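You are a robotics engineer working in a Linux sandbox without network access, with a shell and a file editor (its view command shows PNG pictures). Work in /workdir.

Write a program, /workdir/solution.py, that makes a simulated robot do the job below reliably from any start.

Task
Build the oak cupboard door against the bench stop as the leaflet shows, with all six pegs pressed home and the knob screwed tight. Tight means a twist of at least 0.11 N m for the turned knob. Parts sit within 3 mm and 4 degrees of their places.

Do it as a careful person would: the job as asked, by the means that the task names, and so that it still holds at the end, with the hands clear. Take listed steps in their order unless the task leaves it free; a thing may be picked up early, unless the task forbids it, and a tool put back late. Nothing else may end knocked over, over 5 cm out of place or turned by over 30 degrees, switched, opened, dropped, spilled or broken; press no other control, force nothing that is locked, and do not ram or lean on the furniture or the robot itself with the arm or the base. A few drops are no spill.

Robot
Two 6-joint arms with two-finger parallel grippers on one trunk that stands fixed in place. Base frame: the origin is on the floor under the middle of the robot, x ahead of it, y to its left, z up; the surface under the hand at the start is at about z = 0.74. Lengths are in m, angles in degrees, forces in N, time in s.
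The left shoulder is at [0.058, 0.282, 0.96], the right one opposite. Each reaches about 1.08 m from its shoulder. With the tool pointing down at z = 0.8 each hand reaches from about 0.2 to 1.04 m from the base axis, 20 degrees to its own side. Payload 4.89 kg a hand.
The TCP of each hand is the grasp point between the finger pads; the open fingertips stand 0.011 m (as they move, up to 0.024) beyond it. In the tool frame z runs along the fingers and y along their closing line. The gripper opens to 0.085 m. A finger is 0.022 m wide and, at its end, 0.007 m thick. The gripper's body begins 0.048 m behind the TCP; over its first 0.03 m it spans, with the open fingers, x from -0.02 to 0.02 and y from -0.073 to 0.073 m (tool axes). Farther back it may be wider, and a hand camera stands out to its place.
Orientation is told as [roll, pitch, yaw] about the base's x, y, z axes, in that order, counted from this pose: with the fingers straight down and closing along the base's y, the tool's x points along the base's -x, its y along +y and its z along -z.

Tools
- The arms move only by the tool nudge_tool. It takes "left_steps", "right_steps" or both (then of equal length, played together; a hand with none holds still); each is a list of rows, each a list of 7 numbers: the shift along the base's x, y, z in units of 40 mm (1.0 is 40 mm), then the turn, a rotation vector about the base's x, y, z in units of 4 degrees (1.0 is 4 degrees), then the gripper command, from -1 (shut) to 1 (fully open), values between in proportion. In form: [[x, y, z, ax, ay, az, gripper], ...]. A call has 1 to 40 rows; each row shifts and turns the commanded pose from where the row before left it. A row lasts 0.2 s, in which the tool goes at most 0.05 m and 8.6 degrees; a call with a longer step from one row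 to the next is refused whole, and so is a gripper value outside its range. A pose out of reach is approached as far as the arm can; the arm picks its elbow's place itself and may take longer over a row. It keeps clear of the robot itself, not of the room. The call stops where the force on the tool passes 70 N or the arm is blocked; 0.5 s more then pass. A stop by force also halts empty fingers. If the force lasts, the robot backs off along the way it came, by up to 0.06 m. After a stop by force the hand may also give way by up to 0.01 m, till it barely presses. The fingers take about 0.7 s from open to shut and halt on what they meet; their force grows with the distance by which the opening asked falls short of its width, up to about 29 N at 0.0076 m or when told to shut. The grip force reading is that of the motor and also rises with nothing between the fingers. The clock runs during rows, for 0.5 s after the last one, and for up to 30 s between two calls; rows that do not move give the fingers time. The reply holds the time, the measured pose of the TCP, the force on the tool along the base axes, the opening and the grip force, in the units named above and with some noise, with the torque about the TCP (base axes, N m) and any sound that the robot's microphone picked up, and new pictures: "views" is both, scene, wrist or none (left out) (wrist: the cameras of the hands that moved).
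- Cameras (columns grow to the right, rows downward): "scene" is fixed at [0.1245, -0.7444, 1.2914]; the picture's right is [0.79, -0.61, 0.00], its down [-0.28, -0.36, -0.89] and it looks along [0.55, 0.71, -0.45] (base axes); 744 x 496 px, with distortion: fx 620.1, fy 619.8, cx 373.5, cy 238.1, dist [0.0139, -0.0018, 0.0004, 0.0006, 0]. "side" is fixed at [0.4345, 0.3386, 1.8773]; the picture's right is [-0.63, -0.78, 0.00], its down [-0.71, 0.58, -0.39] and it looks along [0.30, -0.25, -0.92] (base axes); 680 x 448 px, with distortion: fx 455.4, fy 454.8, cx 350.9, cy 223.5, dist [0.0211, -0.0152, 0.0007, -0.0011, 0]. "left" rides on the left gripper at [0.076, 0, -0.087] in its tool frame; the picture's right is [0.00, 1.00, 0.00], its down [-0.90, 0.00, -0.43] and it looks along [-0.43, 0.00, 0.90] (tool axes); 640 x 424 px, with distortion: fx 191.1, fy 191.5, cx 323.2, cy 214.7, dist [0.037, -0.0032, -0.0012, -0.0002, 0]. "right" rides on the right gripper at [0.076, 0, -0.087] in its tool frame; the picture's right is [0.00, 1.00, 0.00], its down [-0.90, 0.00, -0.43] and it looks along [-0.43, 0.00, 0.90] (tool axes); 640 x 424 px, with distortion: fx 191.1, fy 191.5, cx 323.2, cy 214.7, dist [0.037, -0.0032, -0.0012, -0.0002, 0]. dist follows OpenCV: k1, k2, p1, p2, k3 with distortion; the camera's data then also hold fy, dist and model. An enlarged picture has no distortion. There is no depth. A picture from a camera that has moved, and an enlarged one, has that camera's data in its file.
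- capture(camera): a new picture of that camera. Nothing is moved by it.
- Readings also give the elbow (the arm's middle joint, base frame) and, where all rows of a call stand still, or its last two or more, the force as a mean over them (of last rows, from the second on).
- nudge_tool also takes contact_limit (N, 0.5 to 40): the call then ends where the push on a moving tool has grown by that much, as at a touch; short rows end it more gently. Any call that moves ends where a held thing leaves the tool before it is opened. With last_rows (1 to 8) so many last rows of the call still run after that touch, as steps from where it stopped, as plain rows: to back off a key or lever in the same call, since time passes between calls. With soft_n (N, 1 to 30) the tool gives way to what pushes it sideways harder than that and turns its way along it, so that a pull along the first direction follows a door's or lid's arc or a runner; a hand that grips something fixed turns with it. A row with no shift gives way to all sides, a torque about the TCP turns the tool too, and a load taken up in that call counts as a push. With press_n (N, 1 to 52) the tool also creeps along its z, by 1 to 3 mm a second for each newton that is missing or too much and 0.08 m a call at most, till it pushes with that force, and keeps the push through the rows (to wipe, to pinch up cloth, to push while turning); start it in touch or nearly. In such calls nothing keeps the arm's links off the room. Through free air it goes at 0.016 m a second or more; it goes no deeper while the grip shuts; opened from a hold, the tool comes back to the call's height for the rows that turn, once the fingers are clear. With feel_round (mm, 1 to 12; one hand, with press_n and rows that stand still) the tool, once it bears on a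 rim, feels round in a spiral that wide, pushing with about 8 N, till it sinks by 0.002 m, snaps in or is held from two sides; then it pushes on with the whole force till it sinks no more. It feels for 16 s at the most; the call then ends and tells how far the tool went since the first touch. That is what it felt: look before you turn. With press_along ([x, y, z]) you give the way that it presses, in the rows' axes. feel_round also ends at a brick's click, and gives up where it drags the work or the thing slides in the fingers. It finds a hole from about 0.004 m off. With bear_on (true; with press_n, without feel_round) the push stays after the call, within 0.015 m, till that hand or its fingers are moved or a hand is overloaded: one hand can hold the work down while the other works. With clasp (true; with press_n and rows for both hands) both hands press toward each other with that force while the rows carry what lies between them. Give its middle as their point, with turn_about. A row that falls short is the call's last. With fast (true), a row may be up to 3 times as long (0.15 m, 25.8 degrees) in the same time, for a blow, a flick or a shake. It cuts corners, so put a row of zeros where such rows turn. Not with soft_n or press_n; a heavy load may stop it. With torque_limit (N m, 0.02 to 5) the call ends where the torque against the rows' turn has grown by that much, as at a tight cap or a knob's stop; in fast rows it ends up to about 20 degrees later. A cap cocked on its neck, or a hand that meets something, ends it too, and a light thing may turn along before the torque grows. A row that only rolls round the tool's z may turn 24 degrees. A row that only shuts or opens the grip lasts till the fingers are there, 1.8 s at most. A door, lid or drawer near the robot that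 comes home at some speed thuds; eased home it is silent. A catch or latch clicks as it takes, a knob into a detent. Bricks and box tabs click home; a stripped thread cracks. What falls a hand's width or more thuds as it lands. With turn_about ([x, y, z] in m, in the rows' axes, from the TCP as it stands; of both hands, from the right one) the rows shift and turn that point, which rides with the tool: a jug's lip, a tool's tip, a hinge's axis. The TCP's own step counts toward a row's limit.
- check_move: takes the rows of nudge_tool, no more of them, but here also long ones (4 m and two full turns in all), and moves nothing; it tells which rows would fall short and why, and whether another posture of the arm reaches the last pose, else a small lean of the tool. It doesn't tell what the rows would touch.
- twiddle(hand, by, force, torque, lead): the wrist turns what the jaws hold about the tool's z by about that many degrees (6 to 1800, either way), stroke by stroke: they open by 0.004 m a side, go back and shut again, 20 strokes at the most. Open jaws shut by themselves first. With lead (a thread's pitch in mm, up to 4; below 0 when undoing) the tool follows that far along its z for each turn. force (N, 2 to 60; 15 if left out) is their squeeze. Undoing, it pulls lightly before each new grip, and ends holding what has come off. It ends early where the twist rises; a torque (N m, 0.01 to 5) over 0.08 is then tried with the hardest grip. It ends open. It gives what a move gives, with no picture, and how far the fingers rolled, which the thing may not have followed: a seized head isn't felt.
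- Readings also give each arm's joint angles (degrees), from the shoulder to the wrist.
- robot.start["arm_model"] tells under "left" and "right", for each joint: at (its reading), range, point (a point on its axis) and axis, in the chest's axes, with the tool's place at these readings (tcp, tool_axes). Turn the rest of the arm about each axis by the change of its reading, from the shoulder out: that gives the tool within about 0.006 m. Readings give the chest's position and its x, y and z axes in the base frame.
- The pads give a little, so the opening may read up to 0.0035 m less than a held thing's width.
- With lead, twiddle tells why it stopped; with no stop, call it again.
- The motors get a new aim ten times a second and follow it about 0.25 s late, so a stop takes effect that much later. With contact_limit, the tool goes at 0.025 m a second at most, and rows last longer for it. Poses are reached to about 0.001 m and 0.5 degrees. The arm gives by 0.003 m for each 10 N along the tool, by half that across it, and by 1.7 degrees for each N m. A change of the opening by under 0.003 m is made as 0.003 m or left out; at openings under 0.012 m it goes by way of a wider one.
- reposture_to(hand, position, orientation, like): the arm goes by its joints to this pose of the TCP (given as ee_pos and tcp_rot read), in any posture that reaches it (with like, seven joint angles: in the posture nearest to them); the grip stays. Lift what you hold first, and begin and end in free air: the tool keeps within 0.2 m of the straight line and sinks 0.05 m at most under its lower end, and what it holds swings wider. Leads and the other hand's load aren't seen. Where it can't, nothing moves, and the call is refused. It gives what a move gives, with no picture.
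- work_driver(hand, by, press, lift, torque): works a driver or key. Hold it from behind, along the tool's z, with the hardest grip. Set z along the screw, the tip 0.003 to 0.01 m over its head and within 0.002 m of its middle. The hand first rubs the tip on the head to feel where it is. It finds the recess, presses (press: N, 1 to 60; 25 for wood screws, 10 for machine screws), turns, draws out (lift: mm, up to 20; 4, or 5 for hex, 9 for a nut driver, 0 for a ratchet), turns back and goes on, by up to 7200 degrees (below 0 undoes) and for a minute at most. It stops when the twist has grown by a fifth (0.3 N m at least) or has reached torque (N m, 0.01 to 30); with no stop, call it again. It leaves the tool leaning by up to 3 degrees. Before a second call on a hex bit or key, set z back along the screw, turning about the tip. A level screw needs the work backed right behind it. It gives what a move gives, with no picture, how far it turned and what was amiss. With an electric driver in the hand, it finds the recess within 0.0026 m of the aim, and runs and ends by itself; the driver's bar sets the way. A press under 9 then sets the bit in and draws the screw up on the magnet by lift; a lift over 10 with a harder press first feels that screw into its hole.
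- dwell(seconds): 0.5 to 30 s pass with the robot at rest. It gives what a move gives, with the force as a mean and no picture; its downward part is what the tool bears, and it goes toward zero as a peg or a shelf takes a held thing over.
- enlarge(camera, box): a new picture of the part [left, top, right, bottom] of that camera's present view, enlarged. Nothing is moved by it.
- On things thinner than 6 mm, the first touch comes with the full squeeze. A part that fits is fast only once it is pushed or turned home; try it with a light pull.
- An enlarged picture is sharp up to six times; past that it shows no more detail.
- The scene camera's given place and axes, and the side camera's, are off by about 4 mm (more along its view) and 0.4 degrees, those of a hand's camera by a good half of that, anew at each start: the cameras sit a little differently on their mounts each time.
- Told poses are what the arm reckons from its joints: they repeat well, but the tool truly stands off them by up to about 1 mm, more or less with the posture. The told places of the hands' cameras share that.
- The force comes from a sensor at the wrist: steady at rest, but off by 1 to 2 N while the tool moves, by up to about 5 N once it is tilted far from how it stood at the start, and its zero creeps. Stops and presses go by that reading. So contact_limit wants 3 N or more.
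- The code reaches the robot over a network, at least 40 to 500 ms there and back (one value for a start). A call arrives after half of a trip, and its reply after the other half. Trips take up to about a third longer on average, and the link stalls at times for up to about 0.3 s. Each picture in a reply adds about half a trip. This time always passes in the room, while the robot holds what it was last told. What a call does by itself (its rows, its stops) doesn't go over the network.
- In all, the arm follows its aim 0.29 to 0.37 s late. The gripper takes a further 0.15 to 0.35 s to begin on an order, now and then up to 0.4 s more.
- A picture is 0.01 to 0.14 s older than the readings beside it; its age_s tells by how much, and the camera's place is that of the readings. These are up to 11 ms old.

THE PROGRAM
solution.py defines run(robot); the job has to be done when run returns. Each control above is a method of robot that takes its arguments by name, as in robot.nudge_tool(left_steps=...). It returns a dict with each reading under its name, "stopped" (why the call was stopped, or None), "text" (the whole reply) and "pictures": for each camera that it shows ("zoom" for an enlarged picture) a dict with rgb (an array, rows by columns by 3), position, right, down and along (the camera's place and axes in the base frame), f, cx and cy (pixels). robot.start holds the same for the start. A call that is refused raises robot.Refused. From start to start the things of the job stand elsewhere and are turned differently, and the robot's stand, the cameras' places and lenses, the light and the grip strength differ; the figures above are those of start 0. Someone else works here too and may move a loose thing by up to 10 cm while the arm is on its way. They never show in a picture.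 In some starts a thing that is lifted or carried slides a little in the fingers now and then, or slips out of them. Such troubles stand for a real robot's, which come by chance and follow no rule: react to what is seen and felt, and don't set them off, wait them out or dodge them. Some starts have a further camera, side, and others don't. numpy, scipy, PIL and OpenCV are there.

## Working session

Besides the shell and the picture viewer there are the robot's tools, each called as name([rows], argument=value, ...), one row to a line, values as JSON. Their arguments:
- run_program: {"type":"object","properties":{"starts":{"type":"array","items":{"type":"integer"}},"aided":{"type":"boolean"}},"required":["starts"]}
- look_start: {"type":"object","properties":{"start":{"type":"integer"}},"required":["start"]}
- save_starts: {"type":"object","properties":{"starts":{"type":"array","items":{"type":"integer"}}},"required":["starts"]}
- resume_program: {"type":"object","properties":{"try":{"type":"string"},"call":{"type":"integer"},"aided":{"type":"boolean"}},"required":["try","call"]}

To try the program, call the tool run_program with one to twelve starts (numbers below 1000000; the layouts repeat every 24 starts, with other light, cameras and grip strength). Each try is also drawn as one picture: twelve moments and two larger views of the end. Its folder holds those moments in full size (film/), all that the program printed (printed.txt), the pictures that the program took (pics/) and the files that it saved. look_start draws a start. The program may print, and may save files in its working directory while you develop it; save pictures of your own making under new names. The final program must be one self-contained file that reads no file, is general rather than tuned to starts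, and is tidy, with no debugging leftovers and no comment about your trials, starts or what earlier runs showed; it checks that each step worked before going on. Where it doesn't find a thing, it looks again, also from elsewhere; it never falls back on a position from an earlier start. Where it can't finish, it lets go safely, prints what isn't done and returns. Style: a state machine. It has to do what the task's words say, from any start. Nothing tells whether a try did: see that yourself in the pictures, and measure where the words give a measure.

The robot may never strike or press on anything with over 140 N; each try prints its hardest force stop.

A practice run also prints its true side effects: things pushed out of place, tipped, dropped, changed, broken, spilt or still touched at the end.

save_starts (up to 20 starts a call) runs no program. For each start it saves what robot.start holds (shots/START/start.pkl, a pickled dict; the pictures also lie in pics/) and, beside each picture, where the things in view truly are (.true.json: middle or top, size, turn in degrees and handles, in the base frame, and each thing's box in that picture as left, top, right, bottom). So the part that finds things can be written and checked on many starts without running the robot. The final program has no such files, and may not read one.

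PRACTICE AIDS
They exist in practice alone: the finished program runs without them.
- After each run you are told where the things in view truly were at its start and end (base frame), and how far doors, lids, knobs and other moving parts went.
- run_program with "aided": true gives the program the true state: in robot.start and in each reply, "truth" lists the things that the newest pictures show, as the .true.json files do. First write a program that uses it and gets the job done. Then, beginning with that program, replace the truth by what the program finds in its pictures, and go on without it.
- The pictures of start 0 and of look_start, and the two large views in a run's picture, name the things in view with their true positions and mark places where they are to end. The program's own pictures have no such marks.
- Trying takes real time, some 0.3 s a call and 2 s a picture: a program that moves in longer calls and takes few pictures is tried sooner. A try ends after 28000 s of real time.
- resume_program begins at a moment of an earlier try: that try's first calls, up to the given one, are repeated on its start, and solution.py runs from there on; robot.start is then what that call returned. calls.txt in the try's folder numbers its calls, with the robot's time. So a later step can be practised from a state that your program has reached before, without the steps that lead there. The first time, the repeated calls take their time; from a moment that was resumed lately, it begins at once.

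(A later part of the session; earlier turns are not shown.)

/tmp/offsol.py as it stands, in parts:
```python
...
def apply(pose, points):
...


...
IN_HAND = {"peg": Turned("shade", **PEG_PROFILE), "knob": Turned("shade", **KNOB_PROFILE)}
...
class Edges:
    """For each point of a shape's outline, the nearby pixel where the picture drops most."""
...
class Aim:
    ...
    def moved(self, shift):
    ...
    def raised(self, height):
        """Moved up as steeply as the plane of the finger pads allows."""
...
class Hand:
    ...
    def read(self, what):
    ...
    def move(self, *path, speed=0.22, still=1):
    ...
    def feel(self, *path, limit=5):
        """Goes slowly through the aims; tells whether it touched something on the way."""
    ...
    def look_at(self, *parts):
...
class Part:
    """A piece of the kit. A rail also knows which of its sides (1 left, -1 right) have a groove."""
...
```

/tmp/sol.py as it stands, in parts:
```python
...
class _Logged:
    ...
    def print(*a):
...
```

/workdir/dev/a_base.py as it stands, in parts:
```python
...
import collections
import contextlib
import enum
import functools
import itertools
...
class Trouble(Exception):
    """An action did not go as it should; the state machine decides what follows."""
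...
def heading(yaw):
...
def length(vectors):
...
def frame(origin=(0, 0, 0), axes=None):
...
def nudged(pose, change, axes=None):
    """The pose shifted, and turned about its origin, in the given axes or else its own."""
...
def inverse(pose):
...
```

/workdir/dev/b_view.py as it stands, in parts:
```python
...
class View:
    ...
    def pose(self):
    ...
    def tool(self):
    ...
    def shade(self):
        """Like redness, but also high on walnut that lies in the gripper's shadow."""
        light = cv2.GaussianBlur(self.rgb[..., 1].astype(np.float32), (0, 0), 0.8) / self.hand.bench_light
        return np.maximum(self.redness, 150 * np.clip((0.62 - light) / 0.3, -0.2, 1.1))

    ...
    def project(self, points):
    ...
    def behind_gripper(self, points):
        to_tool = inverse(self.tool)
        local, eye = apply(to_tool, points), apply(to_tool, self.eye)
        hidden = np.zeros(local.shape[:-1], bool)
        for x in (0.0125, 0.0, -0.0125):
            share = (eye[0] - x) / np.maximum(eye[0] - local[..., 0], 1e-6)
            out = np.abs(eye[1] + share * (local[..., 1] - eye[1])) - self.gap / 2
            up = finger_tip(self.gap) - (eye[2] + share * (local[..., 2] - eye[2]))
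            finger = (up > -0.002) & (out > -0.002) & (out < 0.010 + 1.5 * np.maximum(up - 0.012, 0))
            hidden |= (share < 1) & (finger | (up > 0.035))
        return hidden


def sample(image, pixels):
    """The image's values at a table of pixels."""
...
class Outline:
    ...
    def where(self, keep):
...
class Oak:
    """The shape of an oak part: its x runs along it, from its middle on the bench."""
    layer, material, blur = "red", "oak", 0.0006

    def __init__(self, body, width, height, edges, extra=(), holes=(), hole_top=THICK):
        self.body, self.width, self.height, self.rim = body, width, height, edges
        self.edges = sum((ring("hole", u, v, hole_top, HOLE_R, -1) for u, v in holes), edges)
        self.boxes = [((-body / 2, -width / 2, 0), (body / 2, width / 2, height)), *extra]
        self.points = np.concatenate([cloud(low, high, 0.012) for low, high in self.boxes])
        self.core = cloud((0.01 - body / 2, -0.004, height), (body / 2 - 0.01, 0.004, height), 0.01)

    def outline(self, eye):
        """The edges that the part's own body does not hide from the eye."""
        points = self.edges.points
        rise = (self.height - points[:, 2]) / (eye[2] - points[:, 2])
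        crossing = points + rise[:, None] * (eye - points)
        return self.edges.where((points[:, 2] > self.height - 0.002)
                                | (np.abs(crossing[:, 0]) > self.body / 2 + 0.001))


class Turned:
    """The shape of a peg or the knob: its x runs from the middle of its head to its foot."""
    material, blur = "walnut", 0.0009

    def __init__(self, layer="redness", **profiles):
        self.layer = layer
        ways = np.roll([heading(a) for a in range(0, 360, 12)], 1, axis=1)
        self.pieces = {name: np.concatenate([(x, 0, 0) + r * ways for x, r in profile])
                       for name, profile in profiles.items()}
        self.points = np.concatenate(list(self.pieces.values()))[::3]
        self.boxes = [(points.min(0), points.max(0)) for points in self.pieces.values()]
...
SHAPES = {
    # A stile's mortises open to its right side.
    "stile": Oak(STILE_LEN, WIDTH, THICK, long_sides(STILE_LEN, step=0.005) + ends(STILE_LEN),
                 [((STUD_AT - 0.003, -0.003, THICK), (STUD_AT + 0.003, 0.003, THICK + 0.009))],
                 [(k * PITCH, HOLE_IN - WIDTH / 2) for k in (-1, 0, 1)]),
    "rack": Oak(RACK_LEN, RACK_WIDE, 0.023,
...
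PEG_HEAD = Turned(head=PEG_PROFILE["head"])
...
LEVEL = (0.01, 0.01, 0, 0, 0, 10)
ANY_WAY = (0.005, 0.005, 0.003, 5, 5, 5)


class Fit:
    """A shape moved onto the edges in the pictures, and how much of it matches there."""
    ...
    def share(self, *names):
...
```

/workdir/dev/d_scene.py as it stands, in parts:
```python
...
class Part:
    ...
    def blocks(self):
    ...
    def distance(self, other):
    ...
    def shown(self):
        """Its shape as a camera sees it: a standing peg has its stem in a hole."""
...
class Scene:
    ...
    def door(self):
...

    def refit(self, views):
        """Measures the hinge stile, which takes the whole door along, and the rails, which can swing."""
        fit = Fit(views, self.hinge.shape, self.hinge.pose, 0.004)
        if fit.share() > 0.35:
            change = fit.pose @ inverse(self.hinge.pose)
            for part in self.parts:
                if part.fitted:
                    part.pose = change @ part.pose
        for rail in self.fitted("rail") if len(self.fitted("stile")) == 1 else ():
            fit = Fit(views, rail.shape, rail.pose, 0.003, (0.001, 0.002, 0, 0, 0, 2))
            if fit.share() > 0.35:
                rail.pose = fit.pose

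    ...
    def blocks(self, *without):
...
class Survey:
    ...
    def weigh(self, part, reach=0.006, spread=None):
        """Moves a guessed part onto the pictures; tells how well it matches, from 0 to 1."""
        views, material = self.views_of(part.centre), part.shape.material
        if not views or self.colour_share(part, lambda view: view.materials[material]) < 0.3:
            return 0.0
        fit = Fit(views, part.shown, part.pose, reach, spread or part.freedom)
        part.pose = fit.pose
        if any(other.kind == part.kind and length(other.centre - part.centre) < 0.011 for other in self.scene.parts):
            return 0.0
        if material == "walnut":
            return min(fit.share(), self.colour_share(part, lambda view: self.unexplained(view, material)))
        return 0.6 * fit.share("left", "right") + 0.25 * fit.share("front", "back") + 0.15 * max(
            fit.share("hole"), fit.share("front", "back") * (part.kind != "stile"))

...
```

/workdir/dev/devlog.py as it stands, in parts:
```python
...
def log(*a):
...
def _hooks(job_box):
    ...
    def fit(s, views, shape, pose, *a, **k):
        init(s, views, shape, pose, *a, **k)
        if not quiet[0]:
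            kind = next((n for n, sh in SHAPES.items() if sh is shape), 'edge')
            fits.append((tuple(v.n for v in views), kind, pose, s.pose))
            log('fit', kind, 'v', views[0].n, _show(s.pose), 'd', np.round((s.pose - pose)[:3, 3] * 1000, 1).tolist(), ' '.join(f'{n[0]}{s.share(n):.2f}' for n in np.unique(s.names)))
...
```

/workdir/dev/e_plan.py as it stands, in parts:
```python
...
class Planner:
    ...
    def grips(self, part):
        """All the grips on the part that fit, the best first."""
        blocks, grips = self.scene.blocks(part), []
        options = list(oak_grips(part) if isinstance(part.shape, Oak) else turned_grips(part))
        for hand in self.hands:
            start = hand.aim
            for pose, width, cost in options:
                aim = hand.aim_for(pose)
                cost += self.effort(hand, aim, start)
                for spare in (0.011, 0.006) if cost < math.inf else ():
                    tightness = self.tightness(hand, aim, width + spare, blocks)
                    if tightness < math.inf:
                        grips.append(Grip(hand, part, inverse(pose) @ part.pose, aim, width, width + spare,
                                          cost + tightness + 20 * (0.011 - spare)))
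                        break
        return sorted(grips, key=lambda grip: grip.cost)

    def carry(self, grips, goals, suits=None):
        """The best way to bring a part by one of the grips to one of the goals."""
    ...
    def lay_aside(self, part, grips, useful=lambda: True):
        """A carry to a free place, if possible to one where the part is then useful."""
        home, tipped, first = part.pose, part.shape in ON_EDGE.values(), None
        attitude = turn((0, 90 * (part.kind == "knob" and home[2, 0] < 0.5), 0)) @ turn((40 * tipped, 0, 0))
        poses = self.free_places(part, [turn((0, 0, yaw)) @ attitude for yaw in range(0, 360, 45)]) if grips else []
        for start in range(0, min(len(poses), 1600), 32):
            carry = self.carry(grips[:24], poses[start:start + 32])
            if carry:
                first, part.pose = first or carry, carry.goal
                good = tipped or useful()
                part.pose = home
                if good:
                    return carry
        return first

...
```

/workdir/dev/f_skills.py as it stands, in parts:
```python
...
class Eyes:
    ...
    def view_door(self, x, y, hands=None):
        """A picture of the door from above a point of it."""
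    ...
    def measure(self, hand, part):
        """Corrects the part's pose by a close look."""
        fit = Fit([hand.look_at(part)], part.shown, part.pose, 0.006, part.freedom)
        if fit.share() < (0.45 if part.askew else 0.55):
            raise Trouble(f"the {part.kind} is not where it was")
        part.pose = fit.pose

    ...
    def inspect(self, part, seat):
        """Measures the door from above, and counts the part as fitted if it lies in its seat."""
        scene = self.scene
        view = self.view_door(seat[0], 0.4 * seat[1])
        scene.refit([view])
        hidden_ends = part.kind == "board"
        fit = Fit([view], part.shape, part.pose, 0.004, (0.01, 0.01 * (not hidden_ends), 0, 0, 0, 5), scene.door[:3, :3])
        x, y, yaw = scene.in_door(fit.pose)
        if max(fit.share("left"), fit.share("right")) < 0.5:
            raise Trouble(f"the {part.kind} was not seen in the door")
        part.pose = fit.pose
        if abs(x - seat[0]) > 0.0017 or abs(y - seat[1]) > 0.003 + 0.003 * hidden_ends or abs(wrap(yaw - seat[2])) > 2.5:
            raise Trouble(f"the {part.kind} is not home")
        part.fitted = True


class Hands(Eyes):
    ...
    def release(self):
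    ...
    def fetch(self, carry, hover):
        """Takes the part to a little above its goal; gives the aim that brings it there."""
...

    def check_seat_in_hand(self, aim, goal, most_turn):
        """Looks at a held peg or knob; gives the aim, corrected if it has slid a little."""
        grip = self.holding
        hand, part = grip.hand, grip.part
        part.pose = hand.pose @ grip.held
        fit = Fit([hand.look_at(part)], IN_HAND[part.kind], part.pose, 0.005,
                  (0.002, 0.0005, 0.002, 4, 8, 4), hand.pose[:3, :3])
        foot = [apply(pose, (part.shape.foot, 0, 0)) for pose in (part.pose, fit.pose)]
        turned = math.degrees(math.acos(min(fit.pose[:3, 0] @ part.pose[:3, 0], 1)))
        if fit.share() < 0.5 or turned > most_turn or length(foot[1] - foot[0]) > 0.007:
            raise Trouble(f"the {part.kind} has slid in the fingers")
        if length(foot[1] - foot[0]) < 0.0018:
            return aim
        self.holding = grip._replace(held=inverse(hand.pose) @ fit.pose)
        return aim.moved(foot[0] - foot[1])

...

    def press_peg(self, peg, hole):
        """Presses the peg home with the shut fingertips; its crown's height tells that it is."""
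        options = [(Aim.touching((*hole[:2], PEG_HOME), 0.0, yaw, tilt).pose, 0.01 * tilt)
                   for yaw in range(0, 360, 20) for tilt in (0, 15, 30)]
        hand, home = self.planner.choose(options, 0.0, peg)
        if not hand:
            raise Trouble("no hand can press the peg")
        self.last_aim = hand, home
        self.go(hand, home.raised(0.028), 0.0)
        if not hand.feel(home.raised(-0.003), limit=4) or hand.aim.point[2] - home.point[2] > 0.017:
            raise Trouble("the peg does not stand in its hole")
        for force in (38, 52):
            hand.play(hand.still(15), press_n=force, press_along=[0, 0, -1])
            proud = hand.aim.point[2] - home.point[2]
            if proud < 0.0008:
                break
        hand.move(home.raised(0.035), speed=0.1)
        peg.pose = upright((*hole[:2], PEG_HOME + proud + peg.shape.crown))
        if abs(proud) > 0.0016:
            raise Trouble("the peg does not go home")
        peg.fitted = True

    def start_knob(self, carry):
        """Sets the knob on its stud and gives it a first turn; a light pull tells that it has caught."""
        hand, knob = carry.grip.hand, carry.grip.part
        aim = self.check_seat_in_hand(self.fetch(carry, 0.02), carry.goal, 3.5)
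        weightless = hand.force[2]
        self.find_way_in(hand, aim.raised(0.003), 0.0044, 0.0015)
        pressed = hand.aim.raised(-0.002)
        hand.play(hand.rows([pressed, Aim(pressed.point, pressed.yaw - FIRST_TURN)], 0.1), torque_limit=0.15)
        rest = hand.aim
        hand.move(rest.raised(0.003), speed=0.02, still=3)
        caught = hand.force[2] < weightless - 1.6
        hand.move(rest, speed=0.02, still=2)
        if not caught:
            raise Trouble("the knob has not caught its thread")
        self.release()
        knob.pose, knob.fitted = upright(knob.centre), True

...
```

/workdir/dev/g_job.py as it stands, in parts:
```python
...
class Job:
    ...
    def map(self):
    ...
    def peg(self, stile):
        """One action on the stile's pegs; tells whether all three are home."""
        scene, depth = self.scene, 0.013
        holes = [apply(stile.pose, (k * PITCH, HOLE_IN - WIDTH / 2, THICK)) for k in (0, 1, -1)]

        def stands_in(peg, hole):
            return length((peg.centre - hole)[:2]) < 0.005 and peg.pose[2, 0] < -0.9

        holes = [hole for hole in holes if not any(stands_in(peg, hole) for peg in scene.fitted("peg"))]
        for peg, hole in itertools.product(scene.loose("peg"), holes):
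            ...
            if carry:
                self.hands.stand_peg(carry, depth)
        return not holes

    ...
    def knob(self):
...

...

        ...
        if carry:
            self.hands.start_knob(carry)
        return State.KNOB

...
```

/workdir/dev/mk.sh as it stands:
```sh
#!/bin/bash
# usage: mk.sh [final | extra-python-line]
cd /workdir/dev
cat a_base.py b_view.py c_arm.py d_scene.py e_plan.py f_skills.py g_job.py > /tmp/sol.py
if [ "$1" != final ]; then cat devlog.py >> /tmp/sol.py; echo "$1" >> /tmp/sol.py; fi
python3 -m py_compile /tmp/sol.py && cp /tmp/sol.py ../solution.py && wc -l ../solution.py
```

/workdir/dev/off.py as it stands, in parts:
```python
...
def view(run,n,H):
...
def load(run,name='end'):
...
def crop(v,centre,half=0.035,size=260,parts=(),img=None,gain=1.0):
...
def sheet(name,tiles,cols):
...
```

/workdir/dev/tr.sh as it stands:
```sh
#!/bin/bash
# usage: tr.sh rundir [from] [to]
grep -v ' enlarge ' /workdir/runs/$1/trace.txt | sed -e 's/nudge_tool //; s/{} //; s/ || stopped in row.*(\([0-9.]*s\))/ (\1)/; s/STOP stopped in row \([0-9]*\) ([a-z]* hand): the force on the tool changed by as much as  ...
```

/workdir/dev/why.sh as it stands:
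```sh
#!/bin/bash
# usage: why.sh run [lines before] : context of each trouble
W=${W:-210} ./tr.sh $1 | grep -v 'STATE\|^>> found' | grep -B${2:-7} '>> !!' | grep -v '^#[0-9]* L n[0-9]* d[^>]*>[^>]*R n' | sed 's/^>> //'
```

```bash
cd /workdir/dev; cat > t1.py <<'E'
from off import *
T=[]
for run,ns in(('025_start2',(273,257,198,213)),('025_start1',(199,214,230))):
    sc,H,d=load(run)
    for n in ns:
        v=view(run,n,H)
        p0=[f[2] for f in d['fits'] if f[0]==(n,)][0]; p=Part('peg',p0); c=apply(p0,(0.008,0,0))
        e=Edges(v,IN_HAND['peg'],p0,0.003); print(n,len(e.good),e.good.sum(),np.median(e.stretch).round(),H['left'].bench_light)
        T+=[crop(v,c,0.025,200,[p],gain=1.5),crop(v,c,0.025,200,(),v.redness*1.3),crop(v,c,0.025,200,(),v.shade*1.3)]
sheet('/tmp/a.png',T,6)
E
python3 t1.py
```

```text
273 18 6 7319.0 79.0
257 21 21 7272.0 79.0
198 39 37 5778.0 79.0
213 58 58 5893.0 79.0
199 46 46 5467.0 125.0
214 18 18 8134.0 125.0
230 39 39 5816.0 125.0
```

View /tmp/a.png

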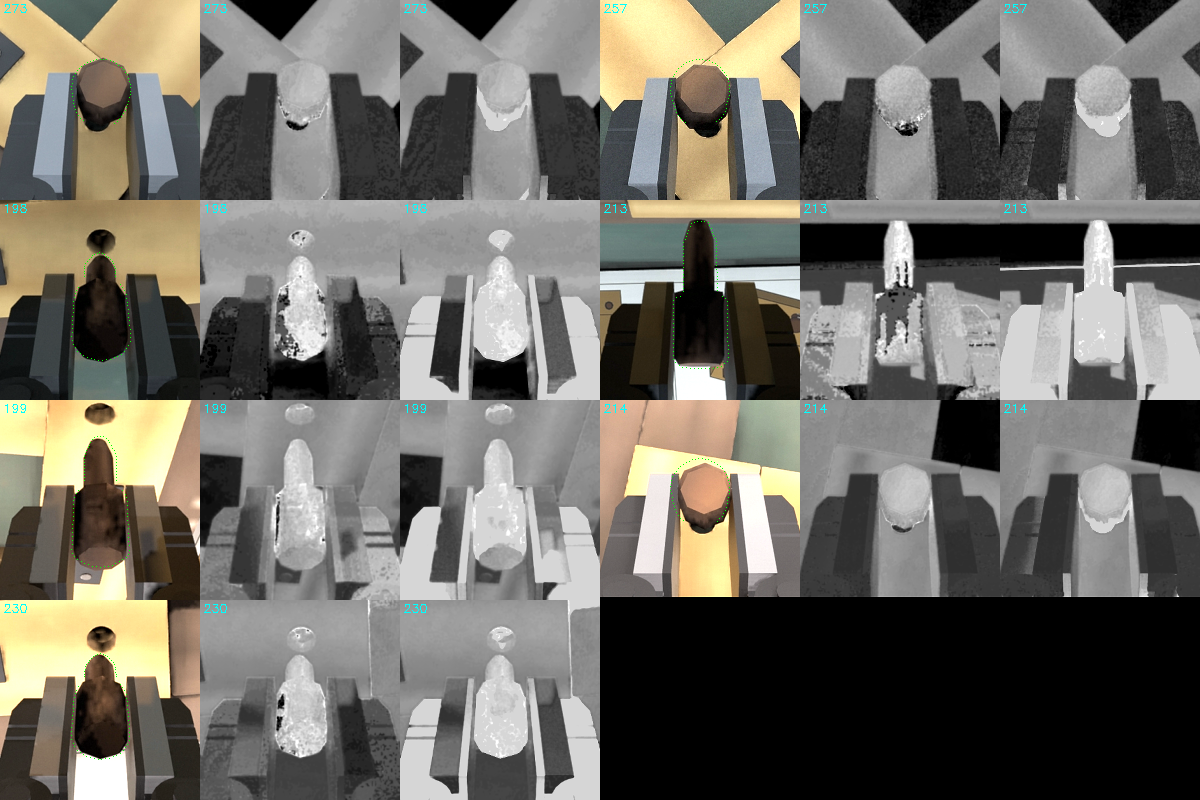

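```bash
cd /workdir/dev; cat > ed.py <<'E'
def edit(p,*pairs):
    p='/workdir/dev/'+p; s=open(p).read()
    for a,b in zip(pairs[::2],pairs[1::2]):
        assert s.count(a)==1,(s.count(a),a)
        s=s.replace(a,b)
    open(p,'w').write(s)
def between(p,a,b):
    s=open('/workdir/dev/'+p).read(); i=s.index(a); return s[i:s.index(b,i)] if b else s[i:]
E
python3 - <<'E'
from ed import *
edit('a_base.py','import contextlib\n','import contextlib\nimport copy\n')
edit('b_view.py',
'''        """Like redness, but also high on walnut that lies in the gripper's shadow."""''','''        """Like redness, but higher where it is dark: walnut in the gripper's shadow has no colour."""''',
'return np.maximum(self.redness, 150 * np.clip((0.62 - light) / 0.3, -0.2, 1.1))',
'return np.maximum(self.redness - 70 * np.log(np.maximum(light, 0.5)), 700 * (0.62 - np.maximum(light, 0.3)))',
'''            hidden |= (share < 1) & (finger | (up > 0.035))''','''            hidden |= (share < 1) & (finger | (up > np.where(out > -0.002, 0.035, 0.05)))''')
edit('d_scene.py',
'''    def refit(self, views):''','''    def uncovered(self, part):
        """An oak part's shape, less the edges that lie inside other parts."""
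        shape = copy.copy(part.shape)
        points = apply(part.pose, shape.edges.points)
        shape.edges = shape.edges.where(np.min([b.distance(points) for b in self.blocks(part)], 0) > -0.001)
        return shape

    def refit(self, views):''',
'fit = Fit(views, rail.shape, rail.pose, 0.003,','fit = Fit(views, self.uncovered(rail), rail.pose, 0.003,')
edit('e_plan.py',
'''                                          cost + tightness + 20 * (0.011 - spare)))
                        break
''','''                                          cost + tightness + 20 * (0.011 - spare)))
''',
'self.carry(grips[:24], poses','self.carry(grips[:40], poses')
edit('f_skills.py',
between('f_skills.py','        fit = Fit([hand.look_at(part)], part.shown','        part.pose = fit.pose'),
'''        view = hand.look_at(part)
        fit = Fit([view], part.shown, part.pose, 0.006, part.freedom)
        redness = np.median(sample(view.redness, view.project(apply(fit.pose, part.shown.core))[None]))
        marks = max(map(fit.share, ("front", "back", "hole", "head")))
        if redness < part.shape.least_redness or min(fit.share(), marks) < (0.45 if part.askew else 0.55):
            raise Trouble(f"the {part.kind} is not where it was")
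''',
'view = self.view_door(seat[0], 0.4 * seat[1])','view = self.view_door(seat[0] - 0.025 * (part.kind == "rail"), 0.4 * seat[1])',
'''        fit = Fit([view], part.shape, part.pose, 0.004, (0.01, 0.01 * (not hidden_ends), 0, 0, 0, 5), scene.door[:3, :3])
''','''        fit = Fit([view], scene.uncovered(part), part.pose, 0.004,
                  (0.01, 0.01 * (not hidden_ends), 0, 0, 0, 5), scene.door[:3, :3])
''',
between('f_skills.py','    def check_seat_in_hand','    def press_peg'),
'''    def hover_over(self, carry, stile, height, most_turn):
        """Brings a peg or the knob over its goal on the stile; gives the aim for that goal. The
        arm's errors change with its posture, so both are measured from the very posture of the work."""
        aim = self.fetch(carry, height)
        hand, part = self.holding.hand, self.holding.part
        part.pose = hand.pose @ self.holding.held
        held = Fit([hand.look_at(part)], IN_HAND[part.kind], part.pose, 0.005, IN_FINGERS, hand.pose[:3, :3])
        slid = np.subtract(*(apply(pose, (part.shape.foot, 0, 0)) for pose in (held.pose, part.pose)))
        turned = math.degrees(math.acos(min(held.pose[:3, 0] @ part.pose[:3, 0], 1)))
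        if held.share() < 0.55 or turned > most_turn or length(slid) > 0.007:
            raise Trouble(f"the {part.kind} has slid in the fingers")
        seen = Fit([hand.look_at(stile)], stile.shape, stile.pose, 0.004, (0.003, 0.003, 0.002, 0, 0, 0.5))
        if seen.share() < 0.45:
            raise Trouble("the stile is not where it was")
        goal = carry.goal[:3, 3]
        error = apply(seen.pose @ inverse(stile.pose), goal) - goal
        self.holding = self.holding._replace(held=inverse(hand.pose) @ frame(-error) @ held.pose)
        return aim.moved(error - slid)

    @staticmethod
    def find_way_in(hand, aim, enough, step):
        """Lowers a held thing to the aim, and then round it, until it gets within enough of its height."""
        for along, across in ((0, 0), (1, 0), (-1, 0), (0, 1), (0, -1), (2, 0), (-2, 0),
                              (1, 1), (-1, -1), (1, -1), (-1, 1), (3, 0), (-3, 0)):
            shifted = aim.moved(step * (along * heading(aim.yaw) + across * heading(aim.yaw + 90)))
            hand.move(shifted.raised(0.009), speed=0.05, still=2)
            hand.feel(shifted, limit=4)
            if hand.aim.point[2] - aim.point[2] < enough:
                return shifted
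        raise Trouble("the way in was not found")

    def stand_peg(self, carry, stile, depth):
        """Stands a peg in its hole, that deep."""
        hand = carry.grip.hand
        aim = self.hover_over(carry, stile, depth + 0.012, 9)
        aim = self.find_way_in(hand, aim.raised(depth - 0.006), 0.0025, 0.002).raised(0.006 - depth)
        hand.feel(aim, limit=18)
        if hand.aim.point[2] - aim.point[2] > depth - 0.008:
            raise Trouble("the peg is blocked in its hole")
        self.release()

''',
'def start_knob(self, carry):','def start_knob(self, carry, stile):',
'aim = self.check_seat_in_hand(self.fetch(carry, 0.02), carry.goal, 3.5)','aim = self.hover_over(carry, stile, 0.02, 3.5)')
edit('b_view.py','layer, material, blur = "red", "oak", 0.0006','layer, material, blur, least_redness = "red", "oak", 0.0006, 50',
'material, blur = "walnut", 0.0009','material, blur, least_redness = "walnut", 0.0009, 110',
'ANY_WAY = (0.005, 0.005, 0.003, 5, 5, 5)\n','ANY_WAY = (0.005, 0.005, 0.003, 5, 5, 5)\nIN_FINGERS = (0.0008, 0.0002, 0.0008, 1, 2, 1)\n')
edit('g_job.py','self.hands.stand_peg(carry, depth)','self.hands.stand_peg(carry, stile, depth)','self.hands.start_knob(carry)','self.hands.start_knob(carry, self.front_stile)')
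edit('devlog.py',"kind = next((n for n, sh in SHAPES.items() if sh is shape), 'edge')","kind = next((n for D in (SHAPES, IN_HAND, {'peg': PEG_HEAD}) for n, sh in D.items() if sh.points is shape.points), 'edge')")
E
cat > t1.py <<'E'
from off import *
np.set_printoptions(precision=1,suppress=True,linewidth=200)
for run,ns in(('025_start2',(273,257,198,213)),('025_start1',(199,214,230))):
    sc,H,d=load(run)
    for n in ns:
        v=view(run,n,H)
        p0=[f[2] for f in d['fits'] if f[0]==(n,)][0]; o=[]
        for tw in (0,8,-8,15):
          p=nudged(p0,np.array([0,0,0,0,tw,0.]),v.tool[:3,:3])
          f=Fit([v],IN_HAND['peg'],p,0.005,IN_FINGERS,v.tool[:3,:3])
          o.append(f'{f.share():.2f} {(apply(f.pose,(0.028,0,0))-apply(p0,(0.028,0,0)))*1000} {math.degrees(math.acos(min(f.pose[:3, 0] @ p[:3, 0], 1))):.1f} |')
        print(n,len(f.hit),*o)
E
python3 t1.py
```

```text
273 32 1.00 [-0.3 -0.3 -0.1] 0.8 | 0.77 [-2.4 -1.9  0.4] 2.1 | 0.62 [ 2.6  2.2 -0. ] 1.8 | 0.78 [-7.  -5.8  1.6] 2.2 |
257 32 0.90 [ 0.3 -0.2 -0.3] 1.1 | 0.72 [-2.7  2.3  0.3] 0.5 | 0.93 [ 3.8 -3.2 -0.1] 0.7 | 0.81 [-5.7  5.   1.1] 1.1 |
198 46 1.00 [ 1.1  0.1 -0.1] 1.6 | 0.44 [-3.7  0.1  0.2] 0.4 | 1.00 [1.8 0.  0.2] 4.2 | 0.72 [-8.3  0.8  1.3] 2.0 |
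213 60 1.00 [ 0.8 -0.4 -0.6] 1.2 | 0.98 [-2.2 -0.3 -0. ] 2.3 | 1.00 [ 3.1 -0.4 -0.8] 1.4 | 0.55 [-6.4  0.   0.2] 0.9 |
199 55 1.00 [-0.4 -0.8  0.4] 1.0 | 0.71 [-0.5  2.6  0.6] 1.5 | 0.91 [-0.2 -2.4  0.6] 3.2 | 0.53 [-0.9  6.5  1.4] 0.6 |
214 34 0.84 [-0.1  0.4 -0.3] 1.0 | 0.70 [ 0.5 -3.2  0.1] 0.3 | 0.43 [-0.6  2.3  0.2] 1.7 | 0.71 [ 1.3 -7.1  1. ] 0.4 |
230 46 1.00 [ 0.6 -0.3 -0.3] 1.6 | 0.50 [-3.8  0.4 -0.2] 0.8 | 1.00 [ 1.3 -0.3 -0. ] 4.4 | 0.67 [-9.4  0.9  1.2] 3.2 |
```

```bash
cd /workdir/dev; sed -i 's/0.005,IN_FINGERS,/0.007,eval(sys.argv[1]),/' t1.py; python3 t1.py '(0.001,0.0003,0.001,1,10,1)';
```

```text
273 31 0.79 [-1.2 -0.9  0.1] 2.8 | 0.79 [-1.4 -1.1  0.1] 4.7 | 0.95 [-1.2 -1.   0. ] 10.9 | 0.81 [-8.1 -6.5  1.9] 5.1 |
257 32 0.78 [-0.2  0.3 -0.2] 2.6 | 0.74 [-0.4  0.5 -0.1] 5.0 | 0.78 [-0.   0.2 -0.2] 10.1 | 0.81 [-6.2  5.6  1.3] 3.0 |
198 46 1.00 [ 1.2  0.1 -0.1] 1.9 | 0.72 [-8.6  0.9  1.3] 9.9 | 1.00 [ 1.2  0.1 -0. ] 6.1 | 0.72 [-8.6  0.9  1.3] 3.1 |
213 57 1.00 [ 1.9 -0.4 -0.8] 3.6 | 1.00 [ 1.6 -0.4 -0.8] 10.8 | 1.00 [ 2.1 -0.4 -0.8] 3.7 | 1.00 [ 1.3 -0.4 -0.8] 17.0 |
199 48 1.00 [-0.4 -0.8  0.4] 1.0 | 1.00 [-0.4 -0.8  0.4] 8.5 | 1.00 [-0.4 -0.9  0.4] 7.2 | 1.00 [-0.4 -0.8  0.4] 15.3 |
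214 29 0.90 [-0.2 -0.1 -0.2] 2.3 | 0.93 [-0.1 -0.4 -0.2] 5.2 | 0.85 [-0.2  0.1 -0.3] 9.7 | 0.86 [ 1.3 -9.2  1.7] 5.7 |
230 47 1.00 [ 0.7 -0.3 -0.3] 1.9 | 1.00 [ 0.7 -0.3 -0.3] 9.8 | 1.00 [ 0.7 -0.3 -0.3] 6.1 | 0.72 [-9.7  1.1  1.3] 4.7 |
```

```bash
cd /workdir/dev; python3 - <<'E'
from ed import *
edit('b_view.py','IN_FINGERS = (0.0008, 0.0002, 0.0008, 1, 2, 1)','IN_FINGERS = (0.001, 0.0003, 0.001, 1, 10, 1)')
edit('f_skills.py',
'''        held = Fit([hand.look_at(part)], IN_HAND[part.kind], part.pose, 0.005, IN_FINGERS, hand.pose[:3, :3])
''','''        view, axes = hand.look_at(part), hand.pose[:3, :3]
        starts = [nudged(part.pose, np.array([0, 0, 0, 0, twist, 0]), axes) for twist in (0, 10, -10)]
        held = max((Fit([view], IN_HAND[part.kind], pose, 0.005, IN_FINGERS, axes) for pose in starts), key=Fit.share)
''',
'''        if held.share() < 0.55 or turned > most_turn or length(slid) > 0.007:
            raise Trouble(f"the {part.kind} has slid in the fingers")
''','''        if held.share() < 0.6 or turned > most_turn or length(slid) > 0.007:
            raise Trouble(f"the {part.kind} has slid in the fingers")
        if length(slid[:2]) < 0.0025:       # less than one picture can tell
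            slid[:2] = 0
''',
'frame(-error) @ held.pose','frame(slid - error) @ part.pose',
'hover_over(carry, stile, 0.02, 3.5)','hover_over(carry, stile, 0.02, 5)')
E
./mk.sh ""
```

```text
2047 ../solution.py
```

run_program(starts=[1,2])

```text
start 1: the program ran to its end; ended at 1016 s after 443 calls; force stops 0; side effects: none; picture: runs/026_start1/film.png
truly, at the start (base frame, m): closing stile middle [0.695, -0.008, 0.755], turned -163.0 degrees; end rail middle [0.753, 0.114, 0.75], turned -88.0 degrees; middle rail middle [0.673, 0.242, 0.75], turned -92.0 degrees; end rail middle [0.648, 0.363, 0.75], turned 69.0 degrees; tongued board middle [0.629, -0.145, 0.75], turned 105.0 degrees; tongued board middle [0.616, -0.392, 0.75], turned 31.0 degrees; tongued board middle [0.722, -0.241, 0.75], turned -94.0 degrees; tongued board middle [0.723, -0.407, 0.75], turned 95.0 degrees; tongued board middle [0.805, -0.278, 0.75], turned 104.0 degrees; tongued board middle [0.885, -0.427, 0.75], turned 130.0 degrees; joint peg middle [0.828, 0.394, 0.747], turned 91.0 degrees; joint peg middle [0.829, 0.29, 0.762], turned -90.0 degrees; joint peg middle [0.838, 0.174, 0.747], turned 171.0 degrees; joint peg middle [0.964, 0.387, 0.747], turned -51.0 degrees; joint peg middle [0.993, 0.309, 0.747], turned -55.0 degrees; joint peg middle [0.871, 0.245, 0.762], turned -90.0 degrees
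truly, at the end (base frame, m): closing stile middle [0.719, 0.001, 0.755], turned 90.0 degrees; end rail middle [0.8, 0.126, 0.75], turned -90.0 degrees; middle rail middle [0.8, 0.001, 0.75], turned -90.0 degrees; end rail middle [0.8, -0.124, 0.75], turned 90.0 degrees; tongued board middle [0.84, -0.062, 0.75], turned 90.0 degrees; tongued board middle [0.76, -0.061, 0.75], turned -90.0 degrees; tongued board middle [0.84, 0.063, 0.75], turned -90.0 degrees; tongued board middle [0.8, 0.063, 0.75], turned 90.0 degrees; tongued board middle [0.8, -0.062, 0.75], turned 90.0 degrees; tongued board middle [0.76, 0.064, 0.75], turned 90.0 degrees; joint peg middle [0.724, 0.126, 0.76], turned 80.0 degrees; joint peg middle [0.876, 0.125, 0.76], turned -98.0 degrees; joint peg middle [0.724, -0.124, 0.76], turned 179.0 degrees; joint peg middle [0.724, 0.001, 0.76], turned 40.0 degrees; joint peg middle [0.876, -0.125, 0.76], turned 97.0 degrees; joint peg middle [0.876, 0.0, 0.76], turned -60.0 degrees
The door is built.

start 2: the program ran to its end; ended at 1359 s after 540 calls; force stops 0; side effects: none; picture: runs/026_start2/film.png
truly, at the start (base frame, m): closing stile middle [0.454, 0.017, 0.755], turned -95.0 degrees; end rail middle [0.543, 0.304, 0.75], turned -96.0 degrees; middle rail middle [0.595, 0.093, 0.75], turned -79.0 degrees; end rail middle [0.487, 0.462, 0.75], turned 28.0 degrees; tongued board middle [0.442, -0.246, 0.75], turned -87.0 degrees; tongued board middle [0.478, -0.384, 0.75], turned -111.0 degrees; tongued board middle [0.607, -0.111, 0.75], turned -89.0 degrees; tongued board middle [0.582, -0.397, 0.75], turned -131.0 degrees; tongued board middle [0.66, -0.254, 0.75], turned -5.0 degrees; tongued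 board middle [0.751, -0.417, 0.75], turned -66.0 degrees; joint peg middle [0.629, 0.242, 0.747], turned -4.0 degrees; joint peg middle [0.679, 0.29, 0.762], turned -90.0 degrees; joint peg middle [0.783, 0.164, 0.747], turned 115.0 degrees; joint peg middle [0.839, 0.323, 0.747], turned 53.0 degrees; joint peg middle [0.956, 0.234, 0.747], turned -33.0 degrees; joint peg middle [0.639, 0.16, 0.747], turned -170.0 degrees
truly, at the end (base frame, m): closing stile middle [0.569, 0.001, 0.755], turned 90.0 degrees; end rail middle [0.65, 0.125, 0.75], turned -90.0 degrees; middle rail middle [0.65, 0.0, 0.75], turned -90.0 degrees; end rail middle [0.65, -0.125, 0.75], turned 90.0 degrees; tongued board middle [0.65, -0.062, 0.75], turned -90.0 degrees; tongued board middle [0.65, 0.063, 0.75], turned -90.0 degrees; tongued board middle [0.69, -0.062, 0.75], turned -90.0 degrees; tongued board middle [0.61, -0.062, 0.75], turned -90.0 degrees; tongued board middle [0.69, 0.063, 0.75], turned -90.0 degrees; tongued board middle [0.61, 0.063, 0.75], turned -90.0 degrees; joint peg middle [0.574, 0.001, 0.76], turned -99.0 degrees; joint peg middle [0.726, 0.0, 0.76], turned -87.0 degrees; joint peg middle [0.574, -0.124, 0.76], turned 53.0 degrees; joint peg middle [0.726, 0.125, 0.76], turned 57.0 degrees; joint peg middle [0.574, 0.126, 0.76], turned -13.0 degrees; joint peg middle [0.726, -0.125, 0.76], turned 54.0 degrees
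the rails in the hinge stile: stopped in row 8 (left hand): the held thing left the tool; the commanded pose is now the measured one
the boards in their grooves: stopped in row 5 (right hand): the held thing left the tool; the commanded pose is now the measured one
the pegs in the closing stile: the peg has slid in the fingers
The door is built.
```

```bash
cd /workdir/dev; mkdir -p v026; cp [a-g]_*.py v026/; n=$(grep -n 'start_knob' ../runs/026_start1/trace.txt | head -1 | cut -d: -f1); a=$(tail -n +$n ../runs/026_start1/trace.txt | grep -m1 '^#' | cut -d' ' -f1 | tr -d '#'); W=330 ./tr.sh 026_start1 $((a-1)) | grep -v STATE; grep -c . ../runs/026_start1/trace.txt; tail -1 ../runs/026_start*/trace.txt
```

```text
#413 R n8 d[6.1,0.1,45.2] g-0.09 -> [0.7809,-0.2501,0.8204] [0.2,0.0,0.0] F[-1.1,1.0,-0.1] gap 0.0392 t=813.3
>> fit knob v 414 (780.2 -249.7 20.0 y4.9 p90 r0) d [-0.2,0.2,0.0] h1.00
#415 {cl4} R n3 d[-0.1,0.4,-45.0] g-0.09 -> [0.7805,-0.2496,0.7749] [0.2,0.1,5.5] F[-1.3,1.0,0.1] gap 0.0392 t=815.9
#416 R n1 d[0.0,0.0,0.0] g-1.00 -> [0.7806,-0.2496,0.7752] [0.1,0.0,5.5] F[-0.6,1.1,0.2] gap 0.028 t=817.2
#417 R n14 d[-61.7,187.1,41.0] g-1.00 -> [0.7189,-0.0613,0.8165] [-0.2,-0.2,0.5] F[-0.8,0.7,-1.1] gap 0.0276 t=820.8
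>> fit knob v 418 (718.1 -61.8 62.3 y-160.6 p89 r-0) d [-0.5,-0.1,1.0] h0.93 s1.00
>> fit knob v 418 (718.1 -61.8 62.3 y-163.6 p89 r-0) d [-0.5,-0.1,1.0] h0.95 s1.00
>> fit knob v 418 (718.4 -61.8 61.4 y-1.8 p83 r-0) d [-0.2,-0.1,0.1] h0.90
>> fit stile v 419 (718.8 -0.7 -0.1 y90.0 p-0 r0) d [0.1,-0.5,-0.1] b1.00 f0.69 h0.06 l1.00 r0.69
#420 R n3 d[0.2,-0.9,-9.2] g-1.00 -> [0.7187,-0.0632,0.8071] [-0.2,-0.2,0.5] F[-0.9,0.7,-0.1] gap 0.0276 t=822.3
#421 {cl4} R n1 d[0.2,0.1,-9.0] g-1.00 -> [0.7192,-0.063,0.802] [0.0,-0.1,0.7] F[0.2,0.2,0.0] gap 0.0276 t=823.5 TOUCH
#422 {'torque_limit': 0.15} R n21 d[0.0,0.0,-2.0] g-1.00 -> [0.7187,-0.0632,0.8016] [0.0,0.0,-139.1] F[-4.0,-0.8,4.3] gap 0.0276 t=828.4
#423 R n5 d[-0.3,-0.1,4.0] g-1.00 -> [0.7186,-0.0629,0.8027] [0.0,0.0,-139.1] F[-0.9,1.3,-3.4] gap 0.0276 t=830.1
#424 R n3 d[0.0,-0.1,-2.3] g-1.00 -> [0.7185,-0.0629,0.8019] [0.0,0.1,-139.1] F[-0.4,1.4,-0.3] gap 0.0276 t=831.3
#425 R n1 d[0.0,0.0,0.0] g-0.09 -> [0.7184,-0.0629,0.8019] [0.0,0.1,-139.1] F[-0.3,1.2,-0.1] gap 0.0392 t=832.6
>> reach knob right (718.2 -63.6 47.8 y0.0 p90 r0) aim [-140.0,0.0,0.0] gap 0.039 cost -0.07 
>> fit knob v 426 (719.8 -62.6 47.8 y1.1 p90 r0) d [1.6,1.0,0.0] h0.92 s0.60
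#427 {cl4} R n1 d[1.8,0.7,1.4] g-0.09 -> [0.7209,-0.0626,0.8025] [0.0,0.1,-139.1] F[-0.1,0.3,-0.1] gap 0.0392 t=834.0
#428 twiddle {'hand': 'right','by': 1800,'force': 15,'torque': 0.18,'lead': 1.0} -> [0.7186,-0.0604,0.8012] [-0.5,-0.4,-128.8] F[-0.4,-0.1,0.8] gap 0.0413 t=895.8 || fingers rolled: 890.0 / strokes: 6
>> reach knob right (719.8 -62.6 45.3 y0.0 p90 r0) aim [-120.0,0.0,0.0] gap 0.039 cost 0.00 
#429 R n9 d[1.7,-1.9,44.5] g-0.09 -> [0.7212,-0.0622,0.8458] [0.2,0.1,-119.9] F[0.0,1.0,-0.8] gap 0.0385 t=898.7
>> fit knob v 430 (718.8 -60.4 45.3 y0.7 p90 r0) d [-0.9,2.2,0.0] h0.94
#431 {cl4} R n3 d[-1.2,2.2,-45.0] g-0.09 -> [0.7198,-0.0603,0.8009] [0.2,0.1,-119.4] F[-0.5,0.9,0.1] gap 0.0385 t=901.3
#432 twiddle {'hand': 'right','by': 1800,'force': 15,'torque': 0.18,'lead': 1.0} -> [0.7177,-0.0594,0.7994] [0.7,-0.3,-129.1] F[-0.2,0.4,-1.0] gap 0.0416 t=962.8 || fingers rolled: 910.0 / strokes: 6
>> reach knob right (718.8 -60.4 42.8 y0.0 p90 r0) aim [-120.0,0.0,0.0] gap 0.039 cost 0.00 
#433 R n5 d[1.7,-0.7,43.8] g-0.09 -> [0.7194,-0.0603,0.8431] [-0.2,0.1,-120.3] F[-0.8,1.1,-1.4] gap 0.0385 t=964.9
>> fit knob v 434 (718.2 -60.1 42.8 y0.6 p90 r0) d [-0.7,0.3,0.0] h0.96
#435 {cl4} R n3 d[-0.7,0.4,-45.0] g-0.09 -> [0.719,-0.0595,0.7981] [-0.2,0.1,-119.7] F[-1.1,0.4,-1.2] gap 0.0385 t=967.5
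#436 twiddle {'hand': 'right','by': 1800,'force': 15,'torque': 0.18,'lead': 1.0} -> [0.7181,-0.0598,0.7974] [-0.2,0.2,16.4] F[-0.1,0.5,-0.9] gap 0.0413 t=1002.3 STOP the twist at the wrist rose to the torque asked for || fingers rolled: 215.0 / strokes: 4 / stopped: the twist at the wrist rose to the torque asked for
#437 R n8 d[-41.8,58.5,-0.6] g0.18 -> [0.6763,-0.0018,0.7967] [-0.1,-14.9,0.1] F[-0.6,0.9,-1.0] gap 0.0504 t=1004.7
#438 {cl4} R n2 d[0.0,0.2,-30.0] g0.18 -> [0.6761,-0.0015,0.7666] [-0.1,-14.9,0.1] F[-0.5,0.4,-1.1] gap 0.0504 t=1006.6
#439 {cl12} R n2 d[22.0,0.1,0.1] g0.18 -> [0.683,-0.0011,0.7658] [0.0,-14.5,0.0] F[-0.8,0.8,-2.1] gap 0.0504 t=1008.0 TOUCH
#440 R n1 d[-4.0,-0.0,0.0] g0.18 -> [0.6795,-0.0011,0.767] [0.3,-15.0,-0.1] F[-0.4,0.4,-1.3] gap 0.0504 t=1008.8
#441 R n9 d[116.6,0.1,107.7] g1.00 -> [0.7953,-0.0011,0.8744] [0.1,-0.3,0.2] F[-0.5,0.8,-0.8] gap 0.0851 t=1011.3
>> fit stile v 442 (880.6 -1.0 0.0 y-90.2 p-0 r0) d [0.1,0.0,0.0] b1.00 f1.00 h0.00 l0.70 r0.81
>> fit stile v 442 (718.8 0.9 0.0 y89.9 p-0 r0) d [0.2,-0.0,0.0] b1.00 f1.00 h0.00 l1.00 r0.93
#443 R n19 d[-295.0,-548.6,75.8] g1.00 -> [0.5015,-0.5502,0.9501] [0.2,-0.3,0.2] F[-0.1,0.8,-0.8] gap 0.0851 t=1015.9
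>> !! The door is built.
>> END real 1238
709tail: option used in invalid context -- 1
```

View /workdir/runs/026_start2/film.png

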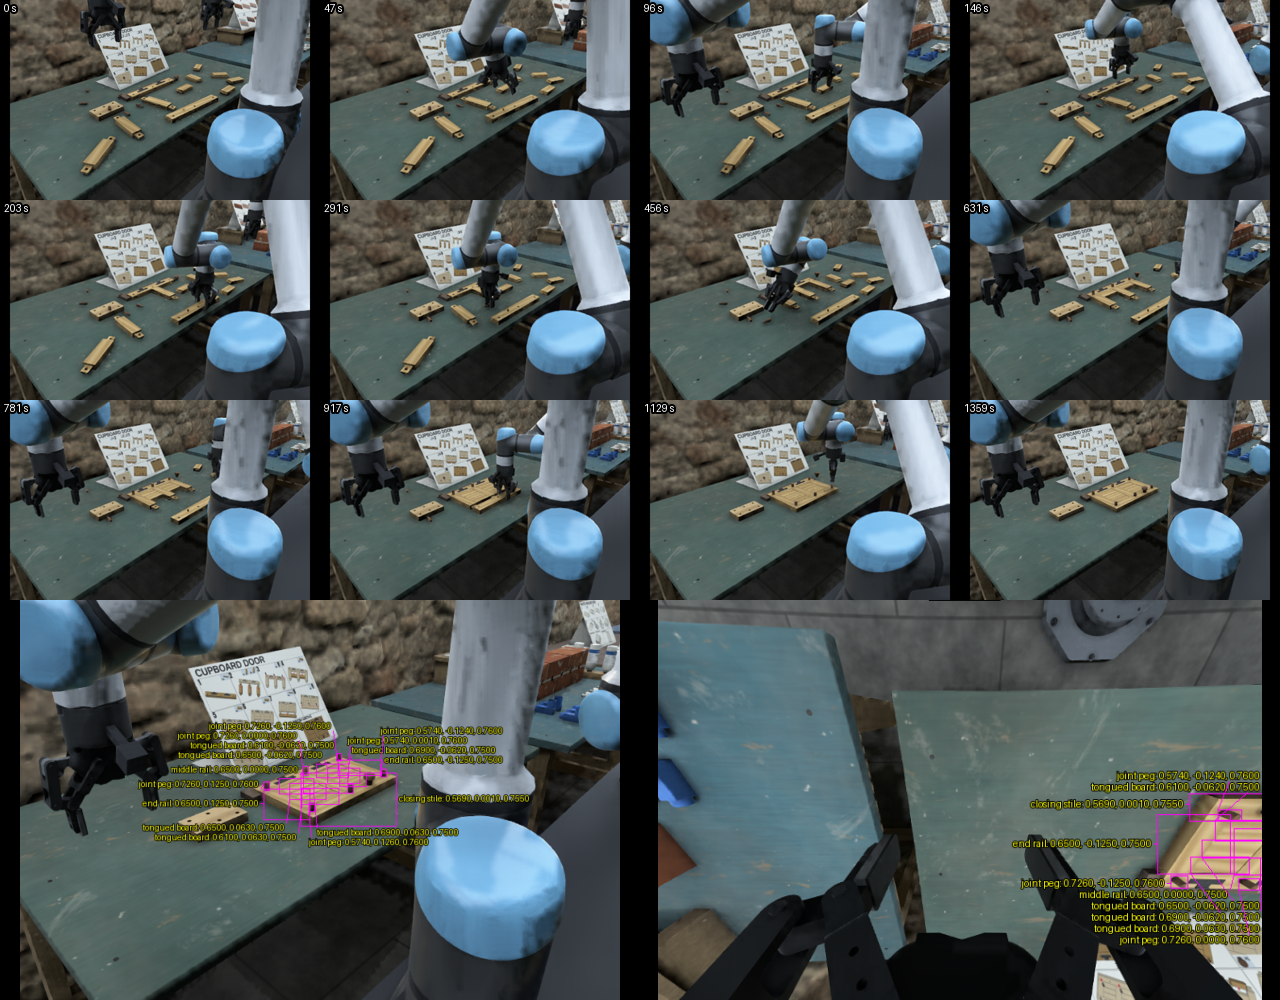

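```bash
cd /workdir/dev; W=170 ./why.sh 026_start2 7 | tail -8; grep -h -A1 press_n ../runs/026_start*/trace.txt | grep press_n | sed 's/.*press_n.: \([0-9]*\).*-> \(\[[^]]*\]\) \(\[[^]]*\]\).*t=/\1 \2 \3 /' | cut -c1-90; grep -h twiddle ../runs/026_start2/trace.txt | cut -c100-400
```

```text
#535 {cl4} R n2 d[0.1,0.1,-30.0] g0.18 -> [0.5272,-0.0004,0.7666] [0.0,-15.0,0.1] F[1.6,-0.1,0.0] gap 0.0504 t=1347.2
#536 {cl12} R n2 d[21.9,-0.1,0.0] g0.18 -> [0.5336,-0.0009,0.7666] [0.0,-14.5,0.0] F[-0.6,-0.5,-0.6] gap 0.0504 t=1349.0 TOUCH
#537 R n1 d[-4.0,0.0,0.0] g0.18 -> [0.5294,-0.0004,0.7666] [0.0,-15.2,0.1] F[1.4,-0.1,-0.2] gap 0.0504 t=1350.2
#538 R n9 d[116.9,0.0,107.2] g1.00 -> [0.6463,-0.0007,0.8738] [0.0,-0.2,0.1] F[0.3,-0.2,-0.8] gap 0.0852 t=1353.1
fit stile v 539 (729.0 -0.4 0.0 y-90.3 p-0 r0) d [-0.3,0.2,0.0] b1.00 f1.00 h0.00 l0.73 r0.72
fit stile v 539 (567.4 0.5 0.0 y90.0 p-0 r0) d [0.5,-0.5,0.0] b1.00 f1.00 h0.06 l1.00 r0.81
#540 R n18 d[-144.1,-549.6,76.0] g1.00 -> [0.5018,-0.5505,0.9493] [-0.1,-0.3,0.1] F[0.9,0.4,-0.7] gap 0.0852 t=1358.5
!! The door is built.
38 [0.874, -0.0058, 0.8032] [0.3, -14.7, -100.0] 276.2 || heard: snap (5.3s)
38 [0.8763, -0.1238, 0.8012] [0.2, -0.3, 0.1] 328.1 || heard: snap (5.5s)
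38 [0.8757, 0.1237, 0.8015] [0.0, -0.2, -0.1] 357.4 || heard: snap (5.5s)
38 [0.7245, -0.0009, 0.8013] [-0.1, -0.4, 40.0] 712.4 || heard: snap (7.0s)
38 [0.7243, 0.1254, 0.8014] [0.2, -0.1, -99.7] 743.2 || heard: snap (10.7s)
38 [0.7242, -0.1257, 0.8015] [0.1, -0.2, 0.3] 788.6 || heard: snap (6.2s)
38 [0.7242, -0.0004, 0.8] [-0.2, -0.3, 0.3] 448.2 || heard: snap (6.2s)
38 [0.7246, -0.1258, 0.7999] [0.5, -0.1, -79.9] 485.8 || heard: snap (5.8s)
38 [0.7248, 0.1232, 0.8] [0.2, 0.2, -119.8] 522.0 || heard: snap (6.0s)
38 [0.5734, 0.0003, 0.8003] [-0.2, -0.3, -0.1] 975.2 || heard: snap (6.3s)
38 [0.5722, 0.1248, 0.8002] [0.0, 0.0, 0.2] 1064.3 || heard: snap (15.4s)
38 [0.5723, -0.1253, 0.8002] [0.3, 0.2, -140.0] 1127.2 || heard: snap (10.2s)
.0609, 0.8004] [-0.1, -0.4, -129.9] F[0.5, -0.4, -1.0] T[0.06, 0.04, 0.0] gap 0.0413 t=1230.3 || fingers rolled: 890.0 / strokes: 6 (127.9s)
.0608, 0.798] [0.2, -1.0, -128.8] F[0.2, -0.3, 0.2] T[0.05, 0.01, 0.0] gap 0.0413 t=1300.8 || fingers rolled: 910.0 / strokes: 6 (101.1s)
.0605, 0.7974] [0.1, -0.1, 12.8] F[1.3, 0.0, -0.5] T[-0.01, 0.16, 0.0] gap 0.0413 t=1342.3 STOP the twist at the wrist rose to the torque asked for || fingers rolled: 218.0 / strokes: 4 / stopped: the twist at the wrist rose to the torque asked for (62.7s)
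```

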